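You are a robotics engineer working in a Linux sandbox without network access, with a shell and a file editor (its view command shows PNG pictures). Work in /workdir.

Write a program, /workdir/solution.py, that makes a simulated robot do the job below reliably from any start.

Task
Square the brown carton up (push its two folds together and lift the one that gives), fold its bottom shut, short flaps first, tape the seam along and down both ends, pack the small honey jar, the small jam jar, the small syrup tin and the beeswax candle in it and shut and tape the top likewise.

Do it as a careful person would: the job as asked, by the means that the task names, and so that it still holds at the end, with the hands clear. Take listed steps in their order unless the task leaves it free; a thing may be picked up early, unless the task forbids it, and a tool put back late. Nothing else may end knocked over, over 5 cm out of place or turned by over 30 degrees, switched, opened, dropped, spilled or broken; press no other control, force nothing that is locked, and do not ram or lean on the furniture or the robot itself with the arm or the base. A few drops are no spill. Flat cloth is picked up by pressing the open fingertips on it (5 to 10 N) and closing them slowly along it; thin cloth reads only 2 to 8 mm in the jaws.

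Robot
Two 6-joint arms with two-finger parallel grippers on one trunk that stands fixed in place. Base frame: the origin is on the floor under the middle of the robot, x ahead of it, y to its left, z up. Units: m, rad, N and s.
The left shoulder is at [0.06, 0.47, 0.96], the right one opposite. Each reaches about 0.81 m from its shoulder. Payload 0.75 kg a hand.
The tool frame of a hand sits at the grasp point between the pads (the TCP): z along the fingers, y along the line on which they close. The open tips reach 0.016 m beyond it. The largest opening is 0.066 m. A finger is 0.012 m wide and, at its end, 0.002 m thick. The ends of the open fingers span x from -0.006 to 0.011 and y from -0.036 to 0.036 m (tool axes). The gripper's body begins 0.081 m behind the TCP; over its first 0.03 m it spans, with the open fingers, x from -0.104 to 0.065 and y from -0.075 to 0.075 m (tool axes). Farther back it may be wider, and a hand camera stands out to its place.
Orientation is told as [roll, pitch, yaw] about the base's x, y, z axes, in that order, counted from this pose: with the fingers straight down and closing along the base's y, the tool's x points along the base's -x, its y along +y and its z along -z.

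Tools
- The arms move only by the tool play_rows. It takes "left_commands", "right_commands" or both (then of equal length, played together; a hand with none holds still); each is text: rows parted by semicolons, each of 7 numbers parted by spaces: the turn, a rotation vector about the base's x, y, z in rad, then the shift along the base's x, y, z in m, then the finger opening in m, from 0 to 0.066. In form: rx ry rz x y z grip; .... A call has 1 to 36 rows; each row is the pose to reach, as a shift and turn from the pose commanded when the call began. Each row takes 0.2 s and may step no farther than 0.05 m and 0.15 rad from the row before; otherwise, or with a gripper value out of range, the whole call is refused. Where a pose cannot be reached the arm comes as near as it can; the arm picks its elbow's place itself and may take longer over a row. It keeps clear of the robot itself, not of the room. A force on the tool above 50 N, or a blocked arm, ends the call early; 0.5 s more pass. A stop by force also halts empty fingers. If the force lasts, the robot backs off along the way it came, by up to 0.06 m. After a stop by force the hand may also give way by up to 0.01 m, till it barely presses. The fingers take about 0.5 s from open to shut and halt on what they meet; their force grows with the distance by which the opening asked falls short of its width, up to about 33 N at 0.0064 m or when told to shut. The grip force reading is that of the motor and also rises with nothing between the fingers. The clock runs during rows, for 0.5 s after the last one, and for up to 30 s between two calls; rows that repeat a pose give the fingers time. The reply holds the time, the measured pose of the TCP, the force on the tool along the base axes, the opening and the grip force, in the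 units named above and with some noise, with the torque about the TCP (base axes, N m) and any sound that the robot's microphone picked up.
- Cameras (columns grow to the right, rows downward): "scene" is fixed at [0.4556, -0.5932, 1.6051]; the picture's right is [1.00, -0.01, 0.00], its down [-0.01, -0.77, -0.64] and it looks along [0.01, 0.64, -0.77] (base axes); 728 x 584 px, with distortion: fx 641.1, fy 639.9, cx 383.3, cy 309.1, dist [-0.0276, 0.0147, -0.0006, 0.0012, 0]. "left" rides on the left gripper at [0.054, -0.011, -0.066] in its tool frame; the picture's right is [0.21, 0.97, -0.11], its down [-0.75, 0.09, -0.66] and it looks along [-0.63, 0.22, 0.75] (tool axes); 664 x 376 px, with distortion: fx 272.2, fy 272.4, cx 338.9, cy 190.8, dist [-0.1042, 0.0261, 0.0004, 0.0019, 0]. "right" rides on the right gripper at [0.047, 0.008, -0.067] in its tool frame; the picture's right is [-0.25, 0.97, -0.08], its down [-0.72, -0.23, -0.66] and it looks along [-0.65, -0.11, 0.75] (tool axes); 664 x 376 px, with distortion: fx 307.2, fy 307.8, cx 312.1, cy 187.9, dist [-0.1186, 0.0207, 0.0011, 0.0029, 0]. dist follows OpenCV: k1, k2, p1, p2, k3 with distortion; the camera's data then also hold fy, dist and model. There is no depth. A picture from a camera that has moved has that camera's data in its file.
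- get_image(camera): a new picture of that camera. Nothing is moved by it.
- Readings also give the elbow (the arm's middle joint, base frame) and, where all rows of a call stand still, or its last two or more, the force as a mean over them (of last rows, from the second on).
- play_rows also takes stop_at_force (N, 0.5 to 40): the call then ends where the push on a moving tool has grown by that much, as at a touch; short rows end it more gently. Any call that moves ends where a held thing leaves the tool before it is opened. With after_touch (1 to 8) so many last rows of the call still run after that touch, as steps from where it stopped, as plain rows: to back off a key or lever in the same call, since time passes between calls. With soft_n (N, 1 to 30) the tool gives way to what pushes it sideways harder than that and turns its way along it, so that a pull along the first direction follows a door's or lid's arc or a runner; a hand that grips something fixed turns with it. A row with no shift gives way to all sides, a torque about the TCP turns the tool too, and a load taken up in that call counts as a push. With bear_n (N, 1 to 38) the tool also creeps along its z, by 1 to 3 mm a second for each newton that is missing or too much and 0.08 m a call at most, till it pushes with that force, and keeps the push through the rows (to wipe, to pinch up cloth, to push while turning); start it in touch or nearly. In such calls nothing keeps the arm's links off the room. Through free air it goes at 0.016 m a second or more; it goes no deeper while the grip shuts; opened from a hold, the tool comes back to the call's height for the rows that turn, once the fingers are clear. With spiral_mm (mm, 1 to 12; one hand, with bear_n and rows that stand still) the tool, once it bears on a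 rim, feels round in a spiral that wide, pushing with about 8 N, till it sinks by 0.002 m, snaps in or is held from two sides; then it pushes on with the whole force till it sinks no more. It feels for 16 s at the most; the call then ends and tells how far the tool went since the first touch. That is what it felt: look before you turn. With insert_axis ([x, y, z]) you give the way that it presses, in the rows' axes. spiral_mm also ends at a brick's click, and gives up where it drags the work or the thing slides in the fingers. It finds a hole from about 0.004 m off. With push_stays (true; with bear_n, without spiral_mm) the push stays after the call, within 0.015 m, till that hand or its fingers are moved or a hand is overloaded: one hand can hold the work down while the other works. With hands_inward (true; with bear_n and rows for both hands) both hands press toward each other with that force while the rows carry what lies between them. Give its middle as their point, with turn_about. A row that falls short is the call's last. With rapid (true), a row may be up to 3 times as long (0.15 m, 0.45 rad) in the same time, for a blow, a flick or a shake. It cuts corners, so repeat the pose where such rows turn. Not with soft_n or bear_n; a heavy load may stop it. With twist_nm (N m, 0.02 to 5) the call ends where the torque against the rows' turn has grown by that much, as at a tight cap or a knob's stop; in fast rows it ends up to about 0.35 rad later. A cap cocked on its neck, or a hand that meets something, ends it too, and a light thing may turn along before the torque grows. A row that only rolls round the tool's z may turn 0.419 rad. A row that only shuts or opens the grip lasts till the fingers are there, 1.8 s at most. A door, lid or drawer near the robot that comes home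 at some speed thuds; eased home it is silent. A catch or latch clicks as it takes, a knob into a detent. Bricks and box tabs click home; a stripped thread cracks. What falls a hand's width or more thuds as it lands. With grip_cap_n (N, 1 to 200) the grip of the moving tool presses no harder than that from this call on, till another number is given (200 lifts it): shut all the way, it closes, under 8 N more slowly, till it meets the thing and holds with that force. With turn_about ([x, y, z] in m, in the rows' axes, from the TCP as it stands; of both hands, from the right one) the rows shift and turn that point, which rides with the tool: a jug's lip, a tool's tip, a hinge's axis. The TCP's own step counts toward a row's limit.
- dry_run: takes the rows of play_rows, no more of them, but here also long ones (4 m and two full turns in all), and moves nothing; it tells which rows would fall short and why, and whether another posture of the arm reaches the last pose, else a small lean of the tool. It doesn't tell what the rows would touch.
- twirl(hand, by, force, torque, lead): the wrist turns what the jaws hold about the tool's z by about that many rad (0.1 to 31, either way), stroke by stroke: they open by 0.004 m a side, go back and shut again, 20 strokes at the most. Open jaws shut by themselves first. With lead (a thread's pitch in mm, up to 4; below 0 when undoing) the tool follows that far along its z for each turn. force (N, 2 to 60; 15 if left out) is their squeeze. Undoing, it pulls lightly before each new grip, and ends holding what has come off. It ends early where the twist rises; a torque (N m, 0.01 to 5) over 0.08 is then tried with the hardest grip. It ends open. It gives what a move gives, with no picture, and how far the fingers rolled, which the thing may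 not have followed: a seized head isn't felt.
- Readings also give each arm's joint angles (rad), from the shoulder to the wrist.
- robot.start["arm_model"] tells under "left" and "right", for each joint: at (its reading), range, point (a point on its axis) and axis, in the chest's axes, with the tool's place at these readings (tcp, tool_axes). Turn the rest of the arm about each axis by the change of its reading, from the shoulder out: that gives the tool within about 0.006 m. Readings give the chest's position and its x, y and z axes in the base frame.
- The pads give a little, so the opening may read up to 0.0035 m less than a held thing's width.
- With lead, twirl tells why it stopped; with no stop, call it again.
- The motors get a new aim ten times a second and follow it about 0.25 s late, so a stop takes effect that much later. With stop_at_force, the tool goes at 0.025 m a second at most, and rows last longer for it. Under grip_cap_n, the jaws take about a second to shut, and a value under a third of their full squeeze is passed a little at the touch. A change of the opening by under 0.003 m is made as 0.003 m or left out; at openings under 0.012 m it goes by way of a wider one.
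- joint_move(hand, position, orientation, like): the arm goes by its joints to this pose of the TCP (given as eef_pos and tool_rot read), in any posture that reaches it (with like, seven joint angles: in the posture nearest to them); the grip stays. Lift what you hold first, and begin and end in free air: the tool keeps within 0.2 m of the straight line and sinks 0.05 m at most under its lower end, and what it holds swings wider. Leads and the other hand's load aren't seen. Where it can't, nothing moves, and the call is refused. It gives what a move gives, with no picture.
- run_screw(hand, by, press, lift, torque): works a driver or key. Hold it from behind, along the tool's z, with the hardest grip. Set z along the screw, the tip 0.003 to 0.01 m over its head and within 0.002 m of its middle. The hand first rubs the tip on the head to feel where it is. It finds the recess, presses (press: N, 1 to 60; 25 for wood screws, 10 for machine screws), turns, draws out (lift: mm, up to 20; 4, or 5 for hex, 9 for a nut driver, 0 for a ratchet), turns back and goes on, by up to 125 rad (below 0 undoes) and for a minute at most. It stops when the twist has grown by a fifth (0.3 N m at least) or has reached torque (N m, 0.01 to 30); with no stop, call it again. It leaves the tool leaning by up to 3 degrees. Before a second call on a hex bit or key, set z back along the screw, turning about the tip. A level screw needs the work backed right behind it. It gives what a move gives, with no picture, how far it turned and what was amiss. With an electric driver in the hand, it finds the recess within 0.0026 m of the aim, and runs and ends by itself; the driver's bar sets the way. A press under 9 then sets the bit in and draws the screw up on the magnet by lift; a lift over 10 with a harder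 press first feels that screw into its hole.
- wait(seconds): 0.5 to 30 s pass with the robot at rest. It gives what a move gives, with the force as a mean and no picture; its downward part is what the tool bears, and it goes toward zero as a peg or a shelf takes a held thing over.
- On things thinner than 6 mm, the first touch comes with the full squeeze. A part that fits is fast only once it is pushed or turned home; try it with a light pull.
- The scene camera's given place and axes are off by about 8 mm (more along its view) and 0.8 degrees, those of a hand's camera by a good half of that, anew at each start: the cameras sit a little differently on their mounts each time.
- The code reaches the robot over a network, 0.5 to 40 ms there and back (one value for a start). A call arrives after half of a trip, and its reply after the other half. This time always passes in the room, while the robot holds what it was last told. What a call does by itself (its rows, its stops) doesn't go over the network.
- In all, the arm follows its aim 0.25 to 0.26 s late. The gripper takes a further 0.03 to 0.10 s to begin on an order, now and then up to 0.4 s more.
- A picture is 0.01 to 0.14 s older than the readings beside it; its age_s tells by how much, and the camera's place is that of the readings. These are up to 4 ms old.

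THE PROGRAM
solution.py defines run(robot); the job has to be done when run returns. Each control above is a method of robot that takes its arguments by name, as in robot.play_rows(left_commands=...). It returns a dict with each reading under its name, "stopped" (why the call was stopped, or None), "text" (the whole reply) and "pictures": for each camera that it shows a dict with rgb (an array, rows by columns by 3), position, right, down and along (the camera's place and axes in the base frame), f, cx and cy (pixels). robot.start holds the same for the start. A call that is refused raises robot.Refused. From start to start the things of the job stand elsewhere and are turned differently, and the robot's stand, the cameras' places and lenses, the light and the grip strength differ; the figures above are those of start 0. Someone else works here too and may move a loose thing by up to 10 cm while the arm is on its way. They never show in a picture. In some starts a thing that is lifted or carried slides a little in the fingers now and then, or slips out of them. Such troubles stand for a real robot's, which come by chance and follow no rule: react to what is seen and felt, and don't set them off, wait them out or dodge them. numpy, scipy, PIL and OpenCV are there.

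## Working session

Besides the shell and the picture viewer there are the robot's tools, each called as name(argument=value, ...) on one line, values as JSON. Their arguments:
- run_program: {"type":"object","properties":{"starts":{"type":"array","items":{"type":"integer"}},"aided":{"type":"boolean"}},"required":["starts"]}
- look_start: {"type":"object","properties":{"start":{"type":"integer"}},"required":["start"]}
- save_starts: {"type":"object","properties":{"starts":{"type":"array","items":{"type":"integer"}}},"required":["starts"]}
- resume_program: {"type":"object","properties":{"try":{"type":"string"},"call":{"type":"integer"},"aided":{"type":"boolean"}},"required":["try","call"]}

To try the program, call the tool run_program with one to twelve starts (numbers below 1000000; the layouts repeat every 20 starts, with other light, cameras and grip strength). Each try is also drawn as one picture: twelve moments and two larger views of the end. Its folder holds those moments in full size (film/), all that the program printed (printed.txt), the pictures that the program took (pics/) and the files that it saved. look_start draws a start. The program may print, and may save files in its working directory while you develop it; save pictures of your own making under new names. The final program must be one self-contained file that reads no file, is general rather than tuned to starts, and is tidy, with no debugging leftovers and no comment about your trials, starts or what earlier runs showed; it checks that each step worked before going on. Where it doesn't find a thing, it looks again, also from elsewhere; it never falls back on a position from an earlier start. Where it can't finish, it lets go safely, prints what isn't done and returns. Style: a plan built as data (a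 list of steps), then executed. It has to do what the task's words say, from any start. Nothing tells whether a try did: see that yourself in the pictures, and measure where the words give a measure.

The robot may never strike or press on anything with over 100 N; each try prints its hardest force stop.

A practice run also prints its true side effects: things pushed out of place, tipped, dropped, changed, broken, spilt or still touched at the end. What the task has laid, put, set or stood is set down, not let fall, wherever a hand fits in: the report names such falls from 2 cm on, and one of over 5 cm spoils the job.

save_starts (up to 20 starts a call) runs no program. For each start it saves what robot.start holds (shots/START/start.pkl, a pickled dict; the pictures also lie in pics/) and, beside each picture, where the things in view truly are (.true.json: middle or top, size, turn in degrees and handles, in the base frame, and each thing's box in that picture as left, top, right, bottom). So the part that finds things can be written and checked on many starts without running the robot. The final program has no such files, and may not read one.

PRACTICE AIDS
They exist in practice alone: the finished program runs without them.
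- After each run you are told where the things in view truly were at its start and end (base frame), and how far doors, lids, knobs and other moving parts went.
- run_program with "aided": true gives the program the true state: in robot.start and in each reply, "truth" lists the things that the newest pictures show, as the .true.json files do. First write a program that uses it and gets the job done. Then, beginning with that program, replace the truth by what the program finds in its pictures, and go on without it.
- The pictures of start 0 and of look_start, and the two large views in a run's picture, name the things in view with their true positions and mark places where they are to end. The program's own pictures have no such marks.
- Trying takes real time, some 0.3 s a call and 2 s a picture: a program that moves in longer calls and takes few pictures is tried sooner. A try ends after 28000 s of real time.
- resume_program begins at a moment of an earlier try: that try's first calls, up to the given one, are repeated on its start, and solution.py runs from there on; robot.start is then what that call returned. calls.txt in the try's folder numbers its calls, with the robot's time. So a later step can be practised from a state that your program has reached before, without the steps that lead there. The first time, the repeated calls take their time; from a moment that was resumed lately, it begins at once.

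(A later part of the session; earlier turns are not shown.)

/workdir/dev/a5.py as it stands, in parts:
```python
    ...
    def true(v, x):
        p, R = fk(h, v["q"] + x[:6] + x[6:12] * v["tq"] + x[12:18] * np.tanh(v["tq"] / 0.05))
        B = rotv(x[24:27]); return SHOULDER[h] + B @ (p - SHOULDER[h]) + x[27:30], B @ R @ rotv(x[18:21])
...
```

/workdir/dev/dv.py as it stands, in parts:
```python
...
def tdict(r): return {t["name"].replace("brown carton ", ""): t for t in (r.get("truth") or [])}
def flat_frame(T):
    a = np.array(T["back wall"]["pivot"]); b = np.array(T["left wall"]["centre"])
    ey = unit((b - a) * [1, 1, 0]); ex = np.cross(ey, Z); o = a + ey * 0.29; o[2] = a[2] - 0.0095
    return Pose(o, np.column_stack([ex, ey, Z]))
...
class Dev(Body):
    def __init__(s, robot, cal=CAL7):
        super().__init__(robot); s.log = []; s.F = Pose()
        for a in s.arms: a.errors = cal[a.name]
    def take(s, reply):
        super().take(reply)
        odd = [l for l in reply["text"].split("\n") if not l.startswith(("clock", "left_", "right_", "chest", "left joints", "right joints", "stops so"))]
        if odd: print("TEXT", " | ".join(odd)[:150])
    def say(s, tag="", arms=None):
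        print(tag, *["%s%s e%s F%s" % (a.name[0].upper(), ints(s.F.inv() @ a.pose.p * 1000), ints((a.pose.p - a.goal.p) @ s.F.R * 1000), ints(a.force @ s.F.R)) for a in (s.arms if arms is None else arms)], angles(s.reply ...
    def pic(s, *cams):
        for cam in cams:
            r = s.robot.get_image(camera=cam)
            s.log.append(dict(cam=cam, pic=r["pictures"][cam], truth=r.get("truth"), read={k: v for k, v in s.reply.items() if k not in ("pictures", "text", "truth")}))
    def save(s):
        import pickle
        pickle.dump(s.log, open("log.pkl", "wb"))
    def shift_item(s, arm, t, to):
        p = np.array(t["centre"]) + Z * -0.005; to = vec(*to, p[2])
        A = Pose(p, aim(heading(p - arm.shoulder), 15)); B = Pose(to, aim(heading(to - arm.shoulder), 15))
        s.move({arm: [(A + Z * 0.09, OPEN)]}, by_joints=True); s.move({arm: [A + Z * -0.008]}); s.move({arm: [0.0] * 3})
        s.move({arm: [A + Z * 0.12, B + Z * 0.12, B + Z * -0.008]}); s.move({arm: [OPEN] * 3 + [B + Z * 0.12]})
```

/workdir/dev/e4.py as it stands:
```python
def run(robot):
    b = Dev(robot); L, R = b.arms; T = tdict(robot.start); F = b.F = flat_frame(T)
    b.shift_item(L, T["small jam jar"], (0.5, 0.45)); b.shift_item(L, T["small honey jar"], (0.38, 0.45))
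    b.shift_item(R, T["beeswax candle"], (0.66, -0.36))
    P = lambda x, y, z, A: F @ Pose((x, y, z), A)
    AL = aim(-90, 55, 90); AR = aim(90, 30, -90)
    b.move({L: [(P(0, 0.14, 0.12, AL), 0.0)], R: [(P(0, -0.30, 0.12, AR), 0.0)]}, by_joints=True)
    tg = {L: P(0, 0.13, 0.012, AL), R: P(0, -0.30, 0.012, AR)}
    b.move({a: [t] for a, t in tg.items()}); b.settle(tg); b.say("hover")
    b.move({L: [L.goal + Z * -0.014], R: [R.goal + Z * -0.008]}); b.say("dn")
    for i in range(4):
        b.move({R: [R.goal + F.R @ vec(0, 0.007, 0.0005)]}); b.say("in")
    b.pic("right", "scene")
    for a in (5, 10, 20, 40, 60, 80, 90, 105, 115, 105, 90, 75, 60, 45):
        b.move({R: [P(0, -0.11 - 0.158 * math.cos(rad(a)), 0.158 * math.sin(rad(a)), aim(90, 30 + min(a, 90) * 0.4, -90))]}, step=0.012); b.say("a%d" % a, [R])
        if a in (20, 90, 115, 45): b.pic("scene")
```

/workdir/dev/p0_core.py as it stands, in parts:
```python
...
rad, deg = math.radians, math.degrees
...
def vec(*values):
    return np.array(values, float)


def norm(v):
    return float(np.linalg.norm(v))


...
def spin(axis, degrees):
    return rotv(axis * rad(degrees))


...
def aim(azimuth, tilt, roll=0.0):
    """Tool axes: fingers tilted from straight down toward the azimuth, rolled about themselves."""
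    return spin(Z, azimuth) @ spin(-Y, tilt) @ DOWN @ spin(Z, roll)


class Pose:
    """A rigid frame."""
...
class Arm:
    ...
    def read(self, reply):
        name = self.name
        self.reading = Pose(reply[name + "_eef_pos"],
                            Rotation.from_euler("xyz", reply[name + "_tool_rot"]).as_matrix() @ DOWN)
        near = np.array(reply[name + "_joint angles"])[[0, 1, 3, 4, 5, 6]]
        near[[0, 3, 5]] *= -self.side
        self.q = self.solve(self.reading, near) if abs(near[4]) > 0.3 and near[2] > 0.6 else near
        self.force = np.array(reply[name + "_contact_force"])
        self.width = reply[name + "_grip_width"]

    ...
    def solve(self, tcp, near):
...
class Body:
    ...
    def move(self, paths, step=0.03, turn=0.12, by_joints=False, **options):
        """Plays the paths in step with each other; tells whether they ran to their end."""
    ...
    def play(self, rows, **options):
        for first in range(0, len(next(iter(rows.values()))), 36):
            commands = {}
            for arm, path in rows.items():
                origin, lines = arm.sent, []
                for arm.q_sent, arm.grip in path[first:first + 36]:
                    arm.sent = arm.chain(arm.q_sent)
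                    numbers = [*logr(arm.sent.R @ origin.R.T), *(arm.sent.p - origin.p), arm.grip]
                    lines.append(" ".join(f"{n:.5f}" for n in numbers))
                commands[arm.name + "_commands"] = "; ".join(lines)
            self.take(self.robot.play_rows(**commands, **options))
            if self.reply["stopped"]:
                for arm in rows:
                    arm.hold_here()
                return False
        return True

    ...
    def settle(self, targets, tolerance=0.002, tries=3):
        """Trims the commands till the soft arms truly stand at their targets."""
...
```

run_program(starts=[7], aided=true)

```text
start 7: the program crashed; ended at 34 s after 15 calls; force stops 0; side effects: none; picture: runs/008_start7/film.png
truly, at the start (base frame, m): brown carton middle [0.435, 0.008, 0.743], turned -102.0 degrees; small honey jar middle [0.351, 0.247, 0.775], turned -174.0 degrees; brown carton inside top [0.392, 0.017, 0.829], turned -102.0 degrees; small jam jar middle [0.483, 0.26, 0.772], turned 170.0 degrees; small syrup tin middle [0.303, -0.389, 0.776], turned 125.0 degrees; beeswax candle middle [0.565, -0.293, 0.77], turned 32.0 degrees; brown carton left bottom flap middle [0.354, 0.061, 0.75], turned to 0.0 degrees (shut 90.0, open 0.0); brown carton front bottom flap middle [0.343, 0.027, 0.743], turned to 0.0 degrees (shut 90.0, open 0.0); brown carton left wall middle [0.442, 0.042, 0.75], turned to 2.0 degrees (shut 90.0, open 0.0); brown carton back bottom flap middle [0.308, -0.139, 0.752], turned to 0.0 degrees (shut 90.0, open 0.0); brown carton right bottom flap middle [0.305, -0.174, 0.746], turned to -0.0 degrees (shut 90.0, open 0.0); brown carton back wall middle [0.4, -0.158, 0.752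], turned to 178.0 degrees (shut 90.0, open 0.0); brown carton left top flap middle [0.53, 0.024, 0.75], turned to 0.0 degrees (shut 90.0, open 0.0); brown carton right wall middle [0.393, -0.193, 0.746], turned to 2.0 degrees (shut 90.0, open 0.0); brown carton front top flap middle [0.527, -0.011, 0.743], turned to 0.0 degrees (shut 90.0, open 0.0); brown carton back top flap middle [0.492, -0.178, 0.752], turned to 0.0 degrees (shut 90.0, open 0.0)
truly, at the end (base frame, m): brown carton middle [0.435, 0.008, 0.743], turned -102.0 degrees; small honey jar middle [0.38, 0.448, 0.775], turned -140.0 degrees; brown carton inside top [0.392, 0.017, 0.829], turned -102.0 degrees; small jam jar middle [0.501, 0.449, 0.772], turned -167.0 degrees; small syrup tin middle [0.303, -0.389, 0.776], turned 125.0 degrees; beeswax candle middle [0.663, -0.355, 0.77], turned 22.0 degrees; red tape gun middle [0.522, -0.478, 0.77], turned -63.0 degrees; brown carton right top flap middle [0.481, -0.211, 0.746], turned to -0.0 degrees (shut 90.0, open 0.0); brown carton back top flap middle [0.492, -0.178, 0.752], turned to 0.0 degrees (shut 90.0, open 0.0); brown carton right wall middle [0.393, -0.193, 0.746], turned to 2.0 degrees (shut 90.0, open 0.0); brown carton back wall middle [0.4, -0.158, 0.752], turned to 178.0 degrees (shut 90.0, open 0.0); carton leaflet middle [0.757, 0.004, 0.874], turned -78.0 degrees; brown carton front top flap middle [0.527, -0.011, 0.743], turned to 0.0 degrees (shut 90.0, open 0.0); brown carton right bottom flap middle [0.305, -0.174, 0.746], turned to -0.0 degrees (shut 90.0, open 0.0); brown carton left bottom flap middle [0.354, 0.061, 0.75], turned to 0.0 degrees (shut 90.0, open 0.0); brown carton left top flap middle [0.53, 0.024, 0.75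], turned to 0.0 degrees (shut 90.0, open 0.0)
truly, parts that move: brown carton left bottom flap turns from 90 (shut) to 0 (open) degrees: 0 at the start, 0 to 0 on the way, 0 at the end; brown carton front bottom flap turns from 90 (shut) to 0 (open) degrees: 0 at the start, 0 to 0 on the way, 0 at the end; brown carton left wall turns from 90 (shut) to 0 (open) degrees: 2 at the start, 2 to 2 on the way, 2 at the end; brown carton back bottom flap turns from 90 (shut) to 0 (open) degrees: 0 at the start, 0 to 0 on the way, 0 at the end; brown carton right bottom flap turns from 90 (shut) to 0 (open) degrees: -0 at the start, -0 to -0 on the way, -0 at the end; brown carton back wall turns from 90 (shut) to 0 (open) degrees: 178 at the start, 178 to 178 on the way, 178 at the end; brown carton left top flap turns from 90 (shut) to 0 (open) degrees: 0 at the start, 0 to 0 on the way, 0 at the end; brown carton right wall turns from 90 (shut) to 0 (open) degrees: 2 at the start, 2 to 2 on the way, 2 at the end
Traceback (most recent call last):
  File "solution.py", line 291, in run
    b.move({L: [(P(0, 0.14, 0.12, AL), 0.0)], R: [(P(0, -0.30, 0.12, AR), 0.0)]}, by_joints=True)
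    ~~~~~~^^^^^^^^^^^^^^^^^^^^^^^^^^^^^^^^^^^^^^^^^^^^^^^^^^^^^^^^^^^^^^^^^^^^^^^^^^^^^^^^^^^^^^^
  File "solution.py", line 181, in move
    legs = {arm: self.leg(arm, *now[arm][:2], ends[arm][0], count, by_joints) for arm in paths}
                 ~~~~~~~~^^^^^^^^^^^^^^^^^^^^^^^^^^^^^^^^^^^^^^^^^^^^^^^^^^^^
  File "solution.py", line 203, in leg
    raise Trouble(f"the {arm.name} arm does not reach {end.p.round(3)} (joints {leg[-1].round(2)})")
<run_path>.Trouble: the right arm does not reach [ 0.374 -0.286  0.862] (joints [0.27 0.04 2.29 0.8  0.64 3.07])
```

```bash
cd /workdir/dev
cat > mock.py <<'EOF'
"""ideal kinematic follower: checks reach only.  usage: mock.py START [state.pkl]"""
import sys, pickle, json, runpy, io, contextlib, numpy as np, traceback
from scipy.spatial.transform import Rotation
M = runpy.run_path("/workdir/solution.py")
class Mock:
    class Refused(Exception): pass
    def __init__(s, n, state=None):
        s.start = pickle.load(open(f"/workdir/shots/{n}/start.pkl", "rb"))
        s.start["truth"] = json.load(open(f"/workdir/shots/{n}/pics/000_scene.true.json"))["things"]
        if state: s.start.update(pickle.load(open(state, "rb")))
        s.now = dict(s.start); s.arms = {h: M["Arm"](h, s.start) for h in ("left", "right")}; s.t = 0; s.minw = 9
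    def play_rows(s, **k):
        for h, a in s.arms.items():
            if h + "_commands" in k:
                o = a.sent; rows = k[h + "_commands"].split(";")
                for row in rows:
                    v = np.array(row.split(), float); a.sent = M["Pose"](o.p + v[3:6], M["rotv"](v[:3]) @ o.R); a.q = a.solve(a.sent, a.q); s.minw = min(s.minw, abs(a.q[4]))
                q = a.q.copy(); q[[0, 3, 5]] *= -a.side
                s.now.update({h + "_eef_pos": list(a.sent.p), h + "_tool_rot": list(Rotation.from_matrix(a.sent.R @ M["DOWN"].T).as_euler("xyz")), h + "_joint angles": list(np.insert(q, 2, 0)), h + "_grip_width": v[6]})
        s.t += 0.5 + 0.2 * len(rows); s.now["clock"] = s.t
        return dict(s.now)
    def wait(s, seconds): return dict(s.now)
    def get_image(s, camera): return dict(s.now)
r = Mock(*sys.argv[1:]); out = io.StringIO()
try:
    import os; os.chdir("/tmp")
    with contextlib.redirect_stdout(out): M["run"](r)
    print("mock ok, %.0f s, min wrist %.2f" % (r.t, r.minw))
except Exception as e:
    print(out.getvalue()[-200:]); print([(f.lineno, f.line[:110]) for f in traceback.extract_tb(e.__traceback__)[1:] if f.name not in ("move", "leg")], repr(e))
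EOF
sed -i 's/aim(-90, 55, 90)/aim(-90, 55, -90)/; s/aim(90, 30, -90)/aim(90, 30, 90)/; s/\* 0.4, -90/* 0.4, 90/' e4.py; ./mk p0_core.py dv.py e4.py; python3 mock.py 7
```

```text
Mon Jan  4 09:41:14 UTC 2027
mock ok, 57 s, min wrist 0.20
```

run_program(starts=[7], aided=true)

```text
start 7: the program ran to its end; ended at 61 s after 45 calls; force stops 0; side effects: none; picture: runs/009_start7/film.png
truly, at the start (base frame, m): brown carton middle [0.435, 0.008, 0.743], turned -102.0 degrees; small honey jar middle [0.351, 0.247, 0.775], turned -174.0 degrees; brown carton inside top [0.392, 0.017, 0.829], turned -102.0 degrees; small jam jar middle [0.483, 0.26, 0.772], turned 170.0 degrees; small syrup tin middle [0.303, -0.389, 0.776], turned 125.0 degrees; beeswax candle middle [0.565, -0.293, 0.77], turned 32.0 degrees; brown carton left bottom flap middle [0.354, 0.061, 0.75], turned to 0.0 degrees (shut 90.0, open 0.0); brown carton front bottom flap middle [0.343, 0.027, 0.743], turned to 0.0 degrees (shut 90.0, open 0.0); brown carton left wall middle [0.442, 0.042, 0.75], turned to 2.0 degrees (shut 90.0, open 0.0); brown carton back bottom flap middle [0.308, -0.139, 0.752], turned to 0.0 degrees (shut 90.0, open 0.0); brown carton right bottom flap middle [0.305, -0.174, 0.746], turned to -0.0 degrees (shut 90.0, open 0.0); brown carton back wall middle [0.4, -0.158, 0.752], turned to 178.0 degrees (shut 90.0, open 0.0); brown carton left top flap middle [0.53, 0.024, 0.75], turned to 0.0 degrees (shut 90.0, open 0.0); brown carton right wall middle [0.393, -0.193, 0.746], turned to 2.0 degrees (shut 90.0, open 0.0); brown carton front top flap middle [0.527, -0.011, 0.743], turned to 0.0 degrees (shut 90.0, open 0.0); brown carton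 back top flap middle [0.492, -0.178, 0.752], turned to 0.0 degrees (shut 90.0, open 0.0)
truly, at the end (base frame, m): brown carton middle [0.439, 0.025, 0.743], turned -102.0 degrees; small honey jar middle [0.38, 0.449, 0.775], turned -140.0 degrees; brown carton inside top [0.396, 0.035, 0.829], turned -102.0 degrees; small jam jar middle [0.553, 0.194, 0.772], turned 170.0 degrees; small syrup tin middle [0.303, -0.389, 0.776], turned 125.0 degrees; beeswax candle middle [0.663, -0.355, 0.77], turned 22.0 degrees; brown carton left wall middle [0.447, 0.06, 0.75], turned to 2.0 degrees (shut 90.0, open 0.0); brown carton left top flap middle [0.534, 0.041, 0.75], turned to 0.0 degrees (shut 90.0, open 0.0); brown carton right wall middle [0.396, -0.175, 0.746], turned to 2.0 degrees (shut 90.0, open 0.0); brown carton left bottom flap middle [0.359, 0.079, 0.75], turned to 0.0 degrees (shut 90.0, open 0.0); brown carton back wall middle [0.403, -0.141, 0.752], turned to 178.0 degrees (shut 90.0, open 0.0); brown carton front top flap middle [0.531, 0.006, 0.743], turned to 0.0 degrees (shut 90.0, open 0.0); brown carton right top flap middle [0.484, -0.194, 0.746], turned to -0.0 degrees (shut 90.0, open 0.0); brown carton right bottom flap middle [0.308, -0.156, 0.746], turned to -0.0 degrees (shut 90.0, open 0.0); brown carton front bottom flap middle [0.347, 0.045, 0.743], turned to 0.0 degrees (shut 90.0, open 0.0); brown carton back top flap middle [0.495, -0.161, 0.752], turned to 0.0 degrees (shut 90.0, open 0.0)
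truly, parts that move: brown carton left bottom flap turns from 90 (shut) to 0 (open) degrees: 0 at the start, 0 to 0 on the way, 0 at the end; brown carton front bottom flap turns from 90 (shut) to 0 (open) degrees: 0 at the start, 0 to 0 on the way, 0 at the end; brown carton left wall turns from 90 (shut) to 0 (open) degrees: 2 at the start, 2 to 2 on the way, 2 at the end; brown carton back bottom flap turns from 90 (shut) to 0 (open) degrees: 0 at the start, 0 to 0 on the way, 0 at the end; brown carton right bottom flap turns from 90 (shut) to 0 (open) degrees: -0 at the start, -0 to -0 on the way, -0 at the end; brown carton back wall turns from 90 (shut) to 0 (open) degrees: 178 at the start, 178 to 178 on the way, 178 at the end; brown carton left top flap turns from 90 (shut) to 0 (open) degrees: 0 at the start, 0 to 0 on the way, 0 at the end; brown carton right wall turns from 90 (shut) to 0 (open) degrees: 2 at the start, 2 to 2 on the way, 2 at the end
hover L(2,130,11) e(-4,1,3) F(-10,2,5) R(0,-301,11) e(-3,-4,5) F(-6,-4,3) lw=2 C(0,0,1) y-102 t0
dn L(6,129,11) e(1,0,17) F(-19,6,24) R(-1,-299,4) e(-4,-3,7) F(-5,-4,4) lw=2 C(0,0,1) y-102 t0
in L(7,129,12) e(2,0,17) F(-19,6,23) R(-1,-293,4) e(-5,-4,6) F(-5,-4,5) lw=2 C(0,0,1) y-102 t0
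in L(7,129,12) e(2,0,17) F(-19,5,23) R(-1,-287,5) e(-4,-4,7) F(-7,-4,4) lw=2 C(1,2,1) y-102 t0
in L(7,129,12) e(2,0,17) F(-18,5,23) R(-1,-280,5) e(-4,-5,6) F(-5,-4,4) lw=2 C(0,9,1) y-102 t0
in L(7,129,12) e(2,0,17) F(-19,4,24) R(-1,-272,6) e(-4,-4,6) F(-4,-4,4) lw=2 C(1,17,1) y-102 t0
a5 R(-5,-271,10) e(-5,-4,-4) F(6,4,-6) lw=2 C(1,18,1) y-102 t0
a10 R(-4,-269,23) e(-4,-4,-4) F(5,5,-7) lw=2 C(1,18,1) y-102 t0
a20 R(-4,-262,51) e(-4,-3,-3) F(6,5,-6) lw=2 C(1,18,1) y-102 t0
a40 R(-7,-237,94) e(-7,-6,-8) F(-1,0,-5) lw=2 C(1,18,1) y-102 t0
a60 R(-4,-195,129) e(-4,-6,-8) F(-1,0,-6) lw=2 C(1,18,1) y-102 t0
a80 R(-2,-143,158) e(-2,-5,2) F(-5,-5,2) lw=2 C(1,18,1) y-102 t0
a90 R(-3,-115,160) e(-3,-5,2) F(-5,-5,2) lw=2 C(1,18,1) y-102 t0
a105 R(-4,-74,155) e(-4,-5,3) F(-5,-6,3) lw=2 C(1,18,1) y-102 t0
a115 R(-3,-49,146) e(-3,-6,2) F(-4,-7,2) lw=2 C(1,18,1) y-102 t0
a105 R(-2,-71,140) e(-2,-2,-13) F(6,7,-5) lw=2 C(1,18,1) y-102 t0
a90 R(-2,-111,148) e(-2,-1,-10) F(6,6,-5) lw=2 C(1,18,1) y-102 t0
a75 R(-2,-152,146) e(-2,-1,-6) F(7,6,-5) lw=2 C(1,18,1) y-102 t0
a60 R(-3,-190,133) e(-3,-1,-4) F(7,5,-4) lw=2 C(1,18,1) y-102 t0
a45 R(-4,-222,110) e(-4,-1,-2) F(6,3,-4) lw=2 C(1,18,1) y-102 t0
```

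```bash
cd /workdir/dev
python3 - <<'EOF'
s=open('dv.py').read()
s=s.replace('''s.move({arm: [A + Z * -0.008]}); s.move''','''t2 = tdict(s.reply)[t["name"]]
        if norm(np.array(t2["centre"]) - t["centre"]) > 0.005: return s.shift_item(arm, t2, to[:2])
        s.move({arm: [A + Z * -0.008]}); s.move''')
open('dv.py','w').write(s)
EOF
./mk p0_core.py dv.py e4.py; python3 mock.py 7
```

```text
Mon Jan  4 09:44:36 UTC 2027
mock ok, 57 s, min wrist 0.20
```

run_program(starts=[7], aided=true)

```text
start 7: the program ran to its end; ended at 61 s after 45 calls; force stops 0; side effects: none; picture: runs/010_start7/film.png
truly, at the start (base frame, m): brown carton middle [0.435, 0.008, 0.743], turned -102.0 degrees; small honey jar middle [0.351, 0.247, 0.775], turned -174.0 degrees; brown carton inside top [0.392, 0.017, 0.829], turned -102.0 degrees; small jam jar middle [0.483, 0.26, 0.772], turned 170.0 degrees; small syrup tin middle [0.303, -0.389, 0.776], turned 125.0 degrees; beeswax candle middle [0.565, -0.293, 0.77], turned 32.0 degrees; brown carton left bottom flap middle [0.354, 0.061, 0.75], turned to 0.0 degrees (shut 90.0, open 0.0); brown carton front bottom flap middle [0.343, 0.027, 0.743], turned to 0.0 degrees (shut 90.0, open 0.0); brown carton left wall middle [0.442, 0.042, 0.75], turned to 2.0 degrees (shut 90.0, open 0.0); brown carton back bottom flap middle [0.308, -0.139, 0.752], turned to 0.0 degrees (shut 90.0, open 0.0); brown carton right bottom flap middle [0.305, -0.174, 0.746], turned to -0.0 degrees (shut 90.0, open 0.0); brown carton back wall middle [0.4, -0.158, 0.752], turned to 178.0 degrees (shut 90.0, open 0.0); brown carton left top flap middle [0.53, 0.024, 0.75], turned to 0.0 degrees (shut 90.0, open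 0.0); brown carton right wall middle [0.393, -0.193, 0.746], turned to 2.0 degrees (shut 90.0, open 0.0); brown carton front top flap middle [0.527, -0.011, 0.743], turned to 0.0 degrees (shut 90.0, open 0.0); brown carton back top flap middle [0.492, -0.178, 0.752], turned to 0.0 degrees (shut 90.0, open 0.0)
truly, at the end (base frame, m): brown carton middle [0.439, 0.026, 0.743], turned -102.0 degrees; small honey jar middle [0.38, 0.45, 0.775], turned -140.0 degrees; brown carton inside top [0.396, 0.035, 0.829], turned -102.0 degrees; small jam jar middle [0.5, 0.448, 0.772], turned -166.0 degrees; small syrup tin middle [0.303, -0.389, 0.776], turned 125.0 degrees; beeswax candle middle [0.663, -0.355, 0.77], turned 22.0 degrees; brown carton left wall middle [0.447, 0.06, 0.75], turned to 2.0 degrees (shut 90.0, open 0.0); brown carton left top flap middle [0.535, 0.041, 0.75], turned to 0.0 degrees (shut 90.0, open 0.0); brown carton right wall middle [0.397, -0.175, 0.746], turned to 2.0 degrees (shut 90.0, open 0.0); brown carton left bottom flap middle [0.359, 0.079, 0.75], turned to 0.0 degrees (shut 90.0, open 0.0); brown carton back wall middle [0.404, -0.14, 0.752], turned to 178.0 degrees (shut 90.0, open 0.0); brown carton front top flap middle [0.531, 0.006, 0.743], turned to 0.0 degrees (shut 90.0, open 0.0); brown carton right top flap middle [0.485, -0.193, 0.746], turned to -0.0 degrees (shut 90.0, open 0.0); brown carton right bottom flap middle [0.309, -0.156, 0.746], turned to -0.0 degrees (shut 90.0, open 0.0); brown carton front bottom flap middle [0.348, 0.045, 0.743], turned to 0.0 degrees (shut 90.0, open 0.0); brown carton back top flap middle [0.496, -0.16, 0.752], turned to 0.0 degrees (shut 90.0, open 0.0)
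truly, parts that move: brown carton left bottom flap turns from 90 (shut) to 0 (open) degrees: 0 at the start, 0 to 0 on the way, 0 at the end; brown carton front bottom flap turns from 90 (shut) to 0 (open) degrees: 0 at the start, 0 to 0 on the way, 0 at the end; brown carton left wall turns from 90 (shut) to 0 (open) degrees: 2 at the start, 2 to 2 on the way, 2 at the end; brown carton back bottom flap turns from 90 (shut) to 0 (open) degrees: 0 at the start, 0 to 0 on the way, 0 at the end; brown carton right bottom flap turns from 90 (shut) to 0 (open) degrees: -0 at the start, -0 to -0 on the way, -0 at the end; brown carton back wall turns from 90 (shut) to 0 (open) degrees: 178 at the start, 178 to 178 on the way, 178 at the end; brown carton left top flap turns from 90 (shut) to 0 (open) degrees: 0 at the start, 0 to 0 on the way, 0 at the end; brown carton right wall turns from 90 (shut) to 0 (open) degrees: 2 at the start, 2 to 2 on the way, 2 at the end
hover L(-1,131,12) e(-5,1,3) F(-9,3,5) R(-1,-301,11) e(-3,-5,6) F(-6,-2,3) lw=2 C(0,0,1) y-102 t0
dn L(3,130,11) e(-1,0,16) F(-17,5,22) R(-2,-300,5) e(-4,-3,7) F(-5,-4,4) lw=2 C(0,0,1) y-102 t0
in L(3,130,11) e(0,0,17) F(-16,5,22) R(-2,-293,5) e(-4,-4,7) F(-5,-4,4) lw=2 C(0,0,1) y-102 t0
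in L(3,130,11) e(0,0,17) F(-17,6,22) R(-2,-287,5) e(-4,-4,6) F(-5,-4,3) lw=2 C(1,2,1) y-102 t0
in L(3,130,11) e(0,0,17) F(-16,5,21) R(-2,-280,6) e(-5,-4,7) F(-4,-5,4) lw=2 C(0,8,1) y-102 t0
in L(4,130,12) e(0,0,17) F(-16,5,22) R(-2,-273,6) e(-5,-4,7) F(-4,-3,4) lw=2 C(1,16,1) y-102 t0
a5 R(-5,-271,10) e(-5,-4,-4) F(5,4,-6) lw=2 C(0,19,1) y-102 t0
a10 R(-5,-269,23) e(-5,-4,-4) F(5,5,-6) lw=2 C(0,19,1) y-102 t0
a20 R(-5,-262,51) e(-5,-3,-3) F(4,4,-5) lw=2 C(0,19,1) y-102 t0
a40 R(-6,-238,94) e(-6,-7,-8) F(-1,-1,-4) lw=2 C(0,19,1) y-102 t0
a60 R(-5,-195,128) e(-5,-6,-9) F(-1,0,-5) lw=2 C(0,19,1) y-102 t0
a80 R(-3,-143,158) e(-3,-5,2) F(-5,-4,2) lw=2 C(0,19,1) y-102 t0
a90 R(-3,-115,160) e(-3,-5,2) F(-5,-5,2) lw=2 C(0,19,1) y-102 t0
a105 R(-3,-74,155) e(-3,-4,2) F(-5,-6,3) lw=2 C(0,19,1) y-102 t0
a115 R(-3,-48,146) e(-3,-5,3) F(-4,-7,2) lw=2 C(0,19,1) y-102 t0
a105 R(-2,-71,140) e(-2,-2,-13) F(6,7,-5) lw=2 C(0,19,1) y-102 t0
a90 R(-2,-111,149) e(-2,-1,-9) F(6,6,-5) lw=2 C(0,19,1) y-102 t0
a75 R(-3,-152,146) e(-3,-1,-7) F(5,5,-5) lw=2 C(0,19,1) y-102 t0
a60 R(-4,-190,133) e(-4,-1,-4) F(6,4,-4) lw=2 C(0,19,1) y-102 t0
a45 R(-4,-223,109) e(-4,-1,-3) F(6,4,-4) lw=2 C(0,19,1) y-102 t0
```

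```bash
cd /workdir/dev; sed -i 's/aim(-90, 55, -90)/aim(-90, 45, -90)/; s/b.say("in")/pass/' e4.py; ./mk p0_core.py dv.py e4.py; python3 mock.py 7; python3 -c "
import mujoco; print(mujoco.__version__)"; MUJOCO_GL=osmesa python3 -c "
import mujoco
m=mujoco.MjModel.from_xml_string('<mujoco><worldbody><geom size=\"1\"/></worldbody></mujoco>'); r=mujoco.Renderer(m); print('osmesa ok')" 2>&1 | tail -1; MUJOCO_GL=egl python3 -c "
import mujoco
m=mujoco.MjModel.from_xml_string('<mujoco><worldbody><geom size=\"1\"/></worldbody></mujoco>'); r=mujoco.Renderer(m); print('egl ok')" 2>&1 | tail -1
```

```text
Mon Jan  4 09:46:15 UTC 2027
mock ok, 57 s, min wrist 0.20
3.10.0
AttributeError: 'NoneType' object has no attribute 'glGetError'
AttributeError: 'NoneType' object has no attribute 'eglQueryString'
```

run_program(starts=[7], aided=true)

```text
start 7: the program ran to its end; ended at 61 s after 45 calls; force stops 0; side effects: gift carton right is still touched; gift carton back is still touched; picture: runs/011_start7/film.png
truly, at the start (base frame, m): brown carton middle [0.435, 0.008, 0.743], turned -102.0 degrees; small honey jar middle [0.351, 0.247, 0.775], turned -174.0 degrees; brown carton inside top [0.392, 0.017, 0.829], turned -102.0 degrees; small jam jar middle [0.483, 0.26, 0.772], turned 170.0 degrees; small syrup tin middle [0.303, -0.389, 0.776], turned 125.0 degrees; beeswax candle middle [0.565, -0.293, 0.77], turned 32.0 degrees; brown carton left bottom flap middle [0.354, 0.061, 0.75], turned to 0.0 degrees (shut 90.0, open 0.0); brown carton front bottom flap middle [0.343, 0.027, 0.743], turned to 0.0 degrees (shut 90.0, open 0.0); brown carton left wall middle [0.442, 0.042, 0.75], turned to 2.0 degrees (shut 90.0, open 0.0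); brown carton back bottom flap middle [0.308, -0.139, 0.752], turned to 0.0 degrees (shut 90.0, open 0.0); brown carton right bottom flap middle [0.305, -0.174, 0.746], turned to -0.0 degrees (shut 90.0, open 0.0); brown carton back wall middle [0.4, -0.158, 0.752], turned to 178.0 degrees (shut 90.0, open 0.0); brown carton left top flap middle [0.53, 0.024, 0.75], turned to 0.0 degrees (shut 90.0, open 0.0); brown carton right wall middle [0.393, -0.193, 0.746], turned to 2.0 degrees (shut 90.0, open 0.0); brown carton front top flap middle [0.527, -0.011, 0.743], turned to 0.0 degrees (shut 90.0, open 0.0); brown carton back top flap middle [0.492, -0.178, 0.752], turned to 0.0 degrees (shut 90.0, open 0.0)
truly, at the end (base frame, m): brown carton middle [0.387, -0.205, 0.743], turned -104.0 degrees; small honey jar middle [0.38, 0.45, 0.775], turned -140.0 degrees; brown carton inside top [0.344, -0.194, 0.829], turned -104.0 degrees; small jam jar middle [0.501, 0.449, 0.772], turned -167.0 degrees; small syrup tin middle [0.303, -0.389, 0.776], turned 125.0 degrees; beeswax candle middle [0.662, -0.355, 0.77], turned 22.0 degrees; brown carton right wall middle [0.372, -0.264, 0.806], turned to 135.0 degrees (shut 90.0, open 0.0); brown carton right top flap middle [0.459, -0.286, 0.806], turned to 0.0 degrees (shut 90.0, open 0.0); brown carton right bottom flap middle [0.285, -0.242, 0.806], turned to 0.0 degrees (shut 90.0, open 0.0); brown carton back wall middle [0.416, -0.088, 0.866], turned to 45.0 degrees (shut 90.0, open 0.0); brown carton back top flap middle [0.507, -0.111, 0.866], turned to 0.0 degrees (shut 90.0, open 0.0); brown carton front top flap middle [0.478, -0.228, 0.743], turned to 0.2 degrees (shut 90.0, open 0.0); brown carton back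 bottom flap middle [0.325, -0.065, 0.866], turned to 0.0 degrees (shut 90.0, open 0.0); brown carton front bottom flap middle [0.296, -0.182, 0.743], turned to 0.0 degrees (shut 90.0, open 0.0); brown carton left wall middle [0.431, -0.029, 0.803], turned to 135.0 degrees (shut 90.0, open 0.0); brown carton left bottom flap middle [0.344, -0.007, 0.803], turned to 0.0 degrees (shut 90.0, open 0.0)
truly, parts that move: brown carton left bottom flap turns from 90 (shut) to 0 (open) degrees: 0 at the start, 0 to 0 on the way, 0 at the end; brown carton front bottom flap turns from 90 (shut) to 0 (open) degrees: 0 at the start, 0 to 0 on the way, 0 at the end; brown carton left wall turns from 90 (shut) to 0 (open) degrees: 2 at the start, 2 to 135 on the way, 135 at the end; brown carton back bottom flap turns from 90 (shut) to 0 (open) degrees: 0 at the start, 0 to 0 on the way, 0 at the end; brown carton right bottom flap turns from 90 (shut) to 0 (open) degrees: -0 at the start, -0 to -0 on the way, 0 at the end; brown carton back wall turns from 90 (shut) to 0 (open) degrees: 178 at the start, 45 to 178 on the way, 45 at the end; brown carton left top flap turns from 90 (shut) to 0 (open) degrees: 0 at the start, 0 to 0 on the way, 0 at the end; brown carton right wall turns from 90 (shut) to 0 (open) degrees: 2 at the start, 2 to 135 on the way, 135 at the end
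hover L(0,130,12) e(-5,1,4) F(-9,3,5) R(-1,-300,11) e(-4,-4,6) F(-5,-2,4) lw=2 C(0,0,1) y-102 t0
dn L(0,130,1) e(-5,2,6) F(-15,6,12) R(0,-300,3) e(-4,-3,7) F(-6,-4,3) lw=2 C(0,0,1) y-102 t0
a5 R(-4,-276,7) e(-4,-9,-7) F(6,-3,-6) lw=2 C(2,13,2) y-103 t0
a10 R(-4,-275,20) e(-4,-10,-7) F(7,-4,-6) lw=2 C(2,13,5) y-103 t2
a20 R(-2,-269,47) e(-2,-10,-7) F(7,-6,-4) lw=16 C(2,14,1) y-103 t0
a40 R(0,-244,95) e(0,-13,-6) F(0,-12,0) lw=34 C(3,16,1) y-103 t0
a60 R(4,-197,141) e(4,-8,4) F(-1,-10,6) lw=56 C(5,16,1) y-102 t0
a80 R(3,-142,166) e(3,-5,11) F(-5,-8,8) lw=77 C(5,16,1) y-103 t0
a90 R(3,-114,170) e(3,-4,12) F(-4,-6,9) lw=86 C(4,15,2) y-103 t1
a105 R(-1,-73,162) e(-1,-4,9) F(-6,-8,6) lw=111 C(2,-10,5) y-103 t2
a115 R(2,-53,142) e(2,-10,-1) F(-4,-16,3) lw=135 C(-1,-45,21) y-104 t5
a105 R(-2,-70,144) e(-2,-1,-9) F(4,6,-3) lw=125 C(-4,-46,4) y-104 t1
a90 R(-2,-111,151) e(-2,-1,-7) F(6,7,-4) lw=119 C(-2,-74,1) y-106 t0
a75 R(-2,-151,150) e(-2,0,-2) F(6,6,-3) lw=119 C(-3,-115,1) y-106 t0
a60 R(-3,-189,135) e(-3,0,-2) F(5,5,0) lw=129 C(-6,-176,1) y-105 t0
a45 R(0,-218,123) e(0,4,11) F(4,5,6) lw=135 C(-4,-218,1) y-104 t0
```

```bash
cd /workdir/dev
python3 - <<'EOF'
s=open('dv.py').read()
s=s.replace('''        for a in s.arms: a.errors = cal[a.name]
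''','''        for a in s.arms: a.errors = cal[a.name]
        s.keep = {}; s.resumed = robot.start["clock"] > 0.5
        if s.resumed:
            import glob, pickle
            key = np.r_[robot.start["left_eef_pos"], robot.start["right_eef_pos"]]; best = (9, None)
            for f in sorted(glob.glob("/workdir/runs/*/state.pkl"))[::-1][:40]:
                with open(f, "rb") as fh:
                    while True:
                        try: st = pickle.load(fh)
                        except EOFError: break
                        d = norm(st["key"] - key) + 0.0002 * abs(st["clock"] - robot.start["clock"])
                        if d < best[0]: best = (d, st, f)
            st = best[1]; print("resumed", best[2].split("/")[-2], "%.4f" % best[0]); s.F = Pose(*st["F"]); s.keep = st["keep"]
            for a, (q, p, R, g) in zip(s.arms, st["arms"]): a.q_sent, a.sent, a.grip = q, Pose(p, R), g
        else: s.F = flat_frame(tdict(robot.start))
''')
s=s.replace('''        odd = [''','''        import pickle
        pickle.dump(dict(clock=reply["clock"], key=np.r_[reply["left_eef_pos"], reply["right_eef_pos"]], F=(s.F.p, s.F.R), keep=s.keep, arms=[(a.q_sent, a.sent.p, a.sent.R, a.grip) if not reply["stopped"] else (a.q, a.reading.p, a.reading.R, a.grip) for a in s.arms], reply={k: v for k, v in reply.items() if k != "pictures"}), open("state.pkl", "ab"))
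        odd = [''')
s+='''    def lying(s):
        c = tdict(s.reply)["brown carton"]
        return Pose(np.array(c["centre"]) - Z * 0.0017, spin(Z, c["yaw"] + 90))
    def mark(s, tag): print("MARK", tag, "t=%.1f" % s.reply["clock"])
'''
open('dv.py','w').write(s)
EOF
cat > e4.py <<'EOF'
def square(b):
    L, R = b.arms; T = tdict(b.robot.start); F = b.F
    b.shift_item(L, T["small jam jar"], (0.5, 0.45)); b.shift_item(L, T["small honey jar"], (0.38, 0.45))
    b.shift_item(R, T["beeswax candle"], (0.66, -0.36))
    P = lambda x, y, z, A: F @ Pose((x, y, z), A)
    AL = aim(-90, 45, -90); AR = aim(90, 30, 90)
    b.move({L: [(P(0, 0.14, 0.12, AL), 0.0)], R: [(P(0, -0.30, 0.12, AR), 0.0)]}, by_joints=True)
    tg = {L: P(0, 0.13, 0.012, AL), R: P(0, -0.30, 0.012, AR)}
    b.move({a: [t] for a, t in tg.items()}); b.settle(tg)
    b.move({L: [L.goal + Z * -0.014], R: [R.goal + Z * -0.008]})
    b.move({R: [R.goal + F.R @ vec(0, 0.028, 0.002)]}, step=0.007)
    arc = lambda a, r=0.158: P(0, -0.11 - r * math.cos(rad(a)), r * math.sin(rad(a)), aim(90, 30 + min(a, 90) * 0.5, 90))
    b.move({R: [arc(a) for a in (5, 10, 20, 30, 40, 50)]}, step=0.012); b.say("50", [R])
    b.move({R: [arc(45, 0.2)]}); b.say("rel", [])
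    b.move({R: [arc(20, 0.2), arc(20, 0.16)]}); b.say("rel", [])
    return arc
def run(robot):
    b = Dev(robot); L, R = b.arms
    arc = square(b)
    b.move({R: [arc(a, 0.15) for a in (30, 45, 60)]})
    for a in (75, 90, 100):
        b.move({R: [arc(a, 0.15)]}, step=0.015); b.say("a%d" % a, [R])
        b.move({R: [arc(a - 30, 0.15)]}); b.say("rel", [])
    b.take(robot.wait(seconds=10)); b.say("wait", []); b.pic("scene"); b.mark("sq")
EOF
./mk p0_core.py dv.py e4.py; python3 mock.py 7
```

```text
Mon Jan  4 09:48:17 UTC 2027
mock ok, 55 s, min wrist 0.20
```

run_program(starts=[7], aided=true)

```text
start 7: the program ran to its end; ended at 69 s after 33 calls; force stops 0; side effects: none; picture: runs/012_start7/film.png
truly, at the start (base frame, m): brown carton middle [0.435, 0.008, 0.743], turned -102.0 degrees; small honey jar middle [0.351, 0.247, 0.775], turned -174.0 degrees; brown carton inside top [0.392, 0.017, 0.829], turned -102.0 degrees; small jam jar middle [0.483, 0.26, 0.772], turned 170.0 degrees; small syrup tin middle [0.303, -0.389, 0.776], turned 125.0 degrees; beeswax candle middle [0.565, -0.293, 0.77], turned 32.0 degrees; brown carton left bottom flap middle [0.354, 0.061, 0.75], turned to 0.0 degrees (shut 90.0, open 0.0); brown carton front bottom flap middle [0.343, 0.027, 0.743], turned to 0.0 degrees (shut 90.0, open 0.0); brown carton left wall middle [0.442, 0.042, 0.75], turned to 2.0 degrees (shut 90.0, open 0.0); brown carton back bottom flap middle [0.308, -0.139, 0.752], turned to 0.0 degrees (shut 90.0, open 0.0); brown carton right bottom flap middle [0.305, -0.174, 0.746], turned to -0.0 degrees (shut 90.0, open 0.0); brown carton back wall middle [0.4, -0.158, 0.752], turned to 178.0 degrees (shut 90.0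, open 0.0); brown carton left top flap middle [0.53, 0.024, 0.75], turned to 0.0 degrees (shut 90.0, open 0.0); brown carton right wall middle [0.393, -0.193, 0.746], turned to 2.0 degrees (shut 90.0, open 0.0); brown carton front top flap middle [0.527, -0.011, 0.743], turned to 0.0 degrees (shut 90.0, open 0.0); brown carton back top flap middle [0.492, -0.178, 0.752], turned to 0.0 degrees (shut 90.0, open 0.0)
truly, at the end (base frame, m): brown carton middle [0.437, 0.012, 0.743], turned -103.0 degrees; small honey jar middle [0.38, 0.448, 0.775], turned -140.0 degrees; brown carton inside top [0.394, 0.022, 0.829], turned -103.0 degrees; small jam jar middle [0.501, 0.449, 0.772], turned -167.0 degrees; small syrup tin middle [0.303, -0.389, 0.776], turned 125.0 degrees; beeswax candle middle [0.663, -0.355, 0.77], turned 22.0 degrees; brown carton left wall middle [0.445, 0.046, 0.754], turned to 4.7 degrees (shut 90.0, open 0.0); brown carton back wall middle [0.398, -0.153, 0.761], turned to 175.3 degrees (shut 90.0, open 0.0); brown carton left top flap middle [0.533, 0.026, 0.754], turned to 0.0 degrees (shut 90.0, open 0.0); brown carton right wall middle [0.39, -0.187, 0.75], turned to 4.7 degrees (shut 90.0, open 0.0); brown carton left bottom flap middle [0.358, 0.067, 0.754], turned to -0.0 degrees (shut 90.0, open 0.0); brown carton back top flap middle [0.489, -0.175, 0.76], turned to 0.0 degrees (shut 90.0, open 0.0); brown carton back bottom flap middle [0.307, -0.131, 0.761], turned to 0.0 degrees (shut 90.0, open 0.0); brown carton right top flap middle [0.477, -0.208, 0.75], turned to -0.1 degrees (shut 90.0, open 0.0); brown carton right bottom flap middle [0.302, -0.166, 0.75], turned to -0.1 degrees (shut 90.0, open 0.0); brown carton front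 top flap middle [0.529, -0.01, 0.743], turned to 0.1 degrees (shut 90.0, open 0.0)
truly, parts that move: brown carton left bottom flap turns from 90 (shut) to 0 (open) degrees: 0 at the start, 0 to 0 on the way, -0 at the end; brown carton front bottom flap turns from 90 (shut) to 0 (open) degrees: 0 at the start, 0 to 0.2 on the way, 0.2 at the end; brown carton left wall turns from 90 (shut) to 0 (open) degrees: 2 at the start, 2 to 46.3 on the way, 4.7 at the end; brown carton back bottom flap turns from 90 (shut) to 0 (open) degrees: 0 at the start, 0 to 0 on the way, 0 at the end; brown carton right bottom flap turns from 90 (shut) to 0 (open) degrees: -0 at the start, -0.1 to -0 on the way, -0.1 at the end; brown carton back wall turns from 90 (shut) to 0 (open) degrees: 178 at the start, 133.7 to 178 on the way, 175.3 at the end; brown carton left top flap turns from 90 (shut) to 0 (open) degrees: 0 at the start, 0 to 0 on the way, 0 at the end; brown carton right wall turns from 90 (shut) to 0 (open) degrees: 2 at the start, 2 to 46.3 on the way, 4.7 at the end
50 R(3,-222,122) e(3,-10,1) F(-2,-13,6) lw=46 C(3,15,1) y-102 t0
rel lw=5 C(1,4,1) y-103 t0
rel lw=5 C(1,4,1) y-103 t0
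a75 R(-2,-154,147) e(-2,-6,2) F(-6,-4,4) lw=5 C(1,4,1) y-103 t0
rel lw=5 C(1,4,1) y-103 t0
a90 R(-2,-115,152) e(-2,-5,2) F(-6,-5,4) lw=5 C(1,4,1) y-103 t0
rel lw=5 C(1,4,1) y-103 t0
a100 R(-3,-88,149) e(-3,-4,1) F(-5,-4,4) lw=5 C(1,4,1) y-103 t0
rel lw=5 C(1,4,1) y-103 t0
wait lw=5 C(1,4,1) y-103 t0
MARK sq t=68.5
```

```bash
cd /workdir/dev; sed -n 19,23p ../runs/012_start7/calls.txt
cat > e5.py <<'EOF'
def run(robot):
    b = Dev(robot); L, R = b.arms; F = b.F
    P = lambda x, y, z, A: F @ Pose((x, y, z), A)
    arc = lambda a, r=0.158: P(0, -0.11 - r * math.cos(rad(a)), r * math.sin(rad(a)), aim(90, 55, 90))
    b.say("start")
    b.move({R: [arc(a, 0.16) for a in (60, 70, 80, 92)]}, step=0.012); b.say("92", [R])
    b.move({L: [L.goal + F.R @ vec(0, 0.03, 0.03)]}); b.say("free", [R])
    F = b.lying()
    fl = lambda a, r=0.06: P(-0.0465 - r * math.cos(rad(a)), 0.122 - r * math.sin(rad(a)), 0.095, aim(-60 + max(a, 0) * 0.33, 72, 0))
    b.move({L: [fl(-25)]}, by_joints=True)
    for top, back in ((30, -20), (60, -10), (90, 10), (125, 30)):
        b.move({L: [fl(a) for a in np.linspace(max(0, back - 20), top, 6)]}); b.say("push %d" % top, [L])
        if top == 125: b.pic("scene", "left")
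        b.move({L: [fl(a) for a in np.linspace(top, back, 6)]}); b.say("rel", [])
    b.take(robot.wait(seconds=10)); b.say("wait", [])
    b.move({R: [R.goal + F.R @ vec(0, -0.01, 0.04)]}); b.say("right off", [])
    b.take(robot.wait(seconds=5)); b.say("wait", []); b.pic("scene")
EOF
./mk p0_core.py dv.py e5.py; python3 - <<'EOF'
import pickle
f=open('/workdir/runs/012_start7/state.pkl','rb'); i=0
while 1:
    try: s=pickle.load(f)
    except EOFError: break
    if abs([t for t in s['reply']['truth'] if t['name'].endswith('left wall')][0]['now']-46)<3: print(s['clock'])
EOF
cat > cn <<'EOF'
#!/bin/bash
# cn RUN TIME -> call number; also writes /tmp/st.pkl and runs the mock from there
d=$(ls -d /workdir/runs/$1_*); grep " $2 s" $d/calls.txt | head -1
python3 - <<PY
import pickle
f=open('$d/state.pkl','rb')
while 1:
    s=pickle.load(f)
    if abs(s['clock']-$2)<0.11: pickle.dump(s['reply'],open('/tmp/st.pkl','wb')); break
PY
n=${d##*start}; python3 /workdir/dev/mock.py $((${n%%_*} % 20)) /tmp/st.pkl
EOF
chmod +x cn
```

```text
19 39.4 s play_rows
20 40.1 s play_rows
21 41.8 s play_rows
22 45.5 s play_rows
23 46.4 s play_rows
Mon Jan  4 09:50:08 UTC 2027Traceback (most recent call last):
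  File "<stdin>", line 6, in <module>
IndexError: list index out of range
```

```bash
cd /workdir/dev; ./cn 012 45.5
```

```text
22 45.5 s play_rows
mock ok, 24 s, min wrist 0.05
```

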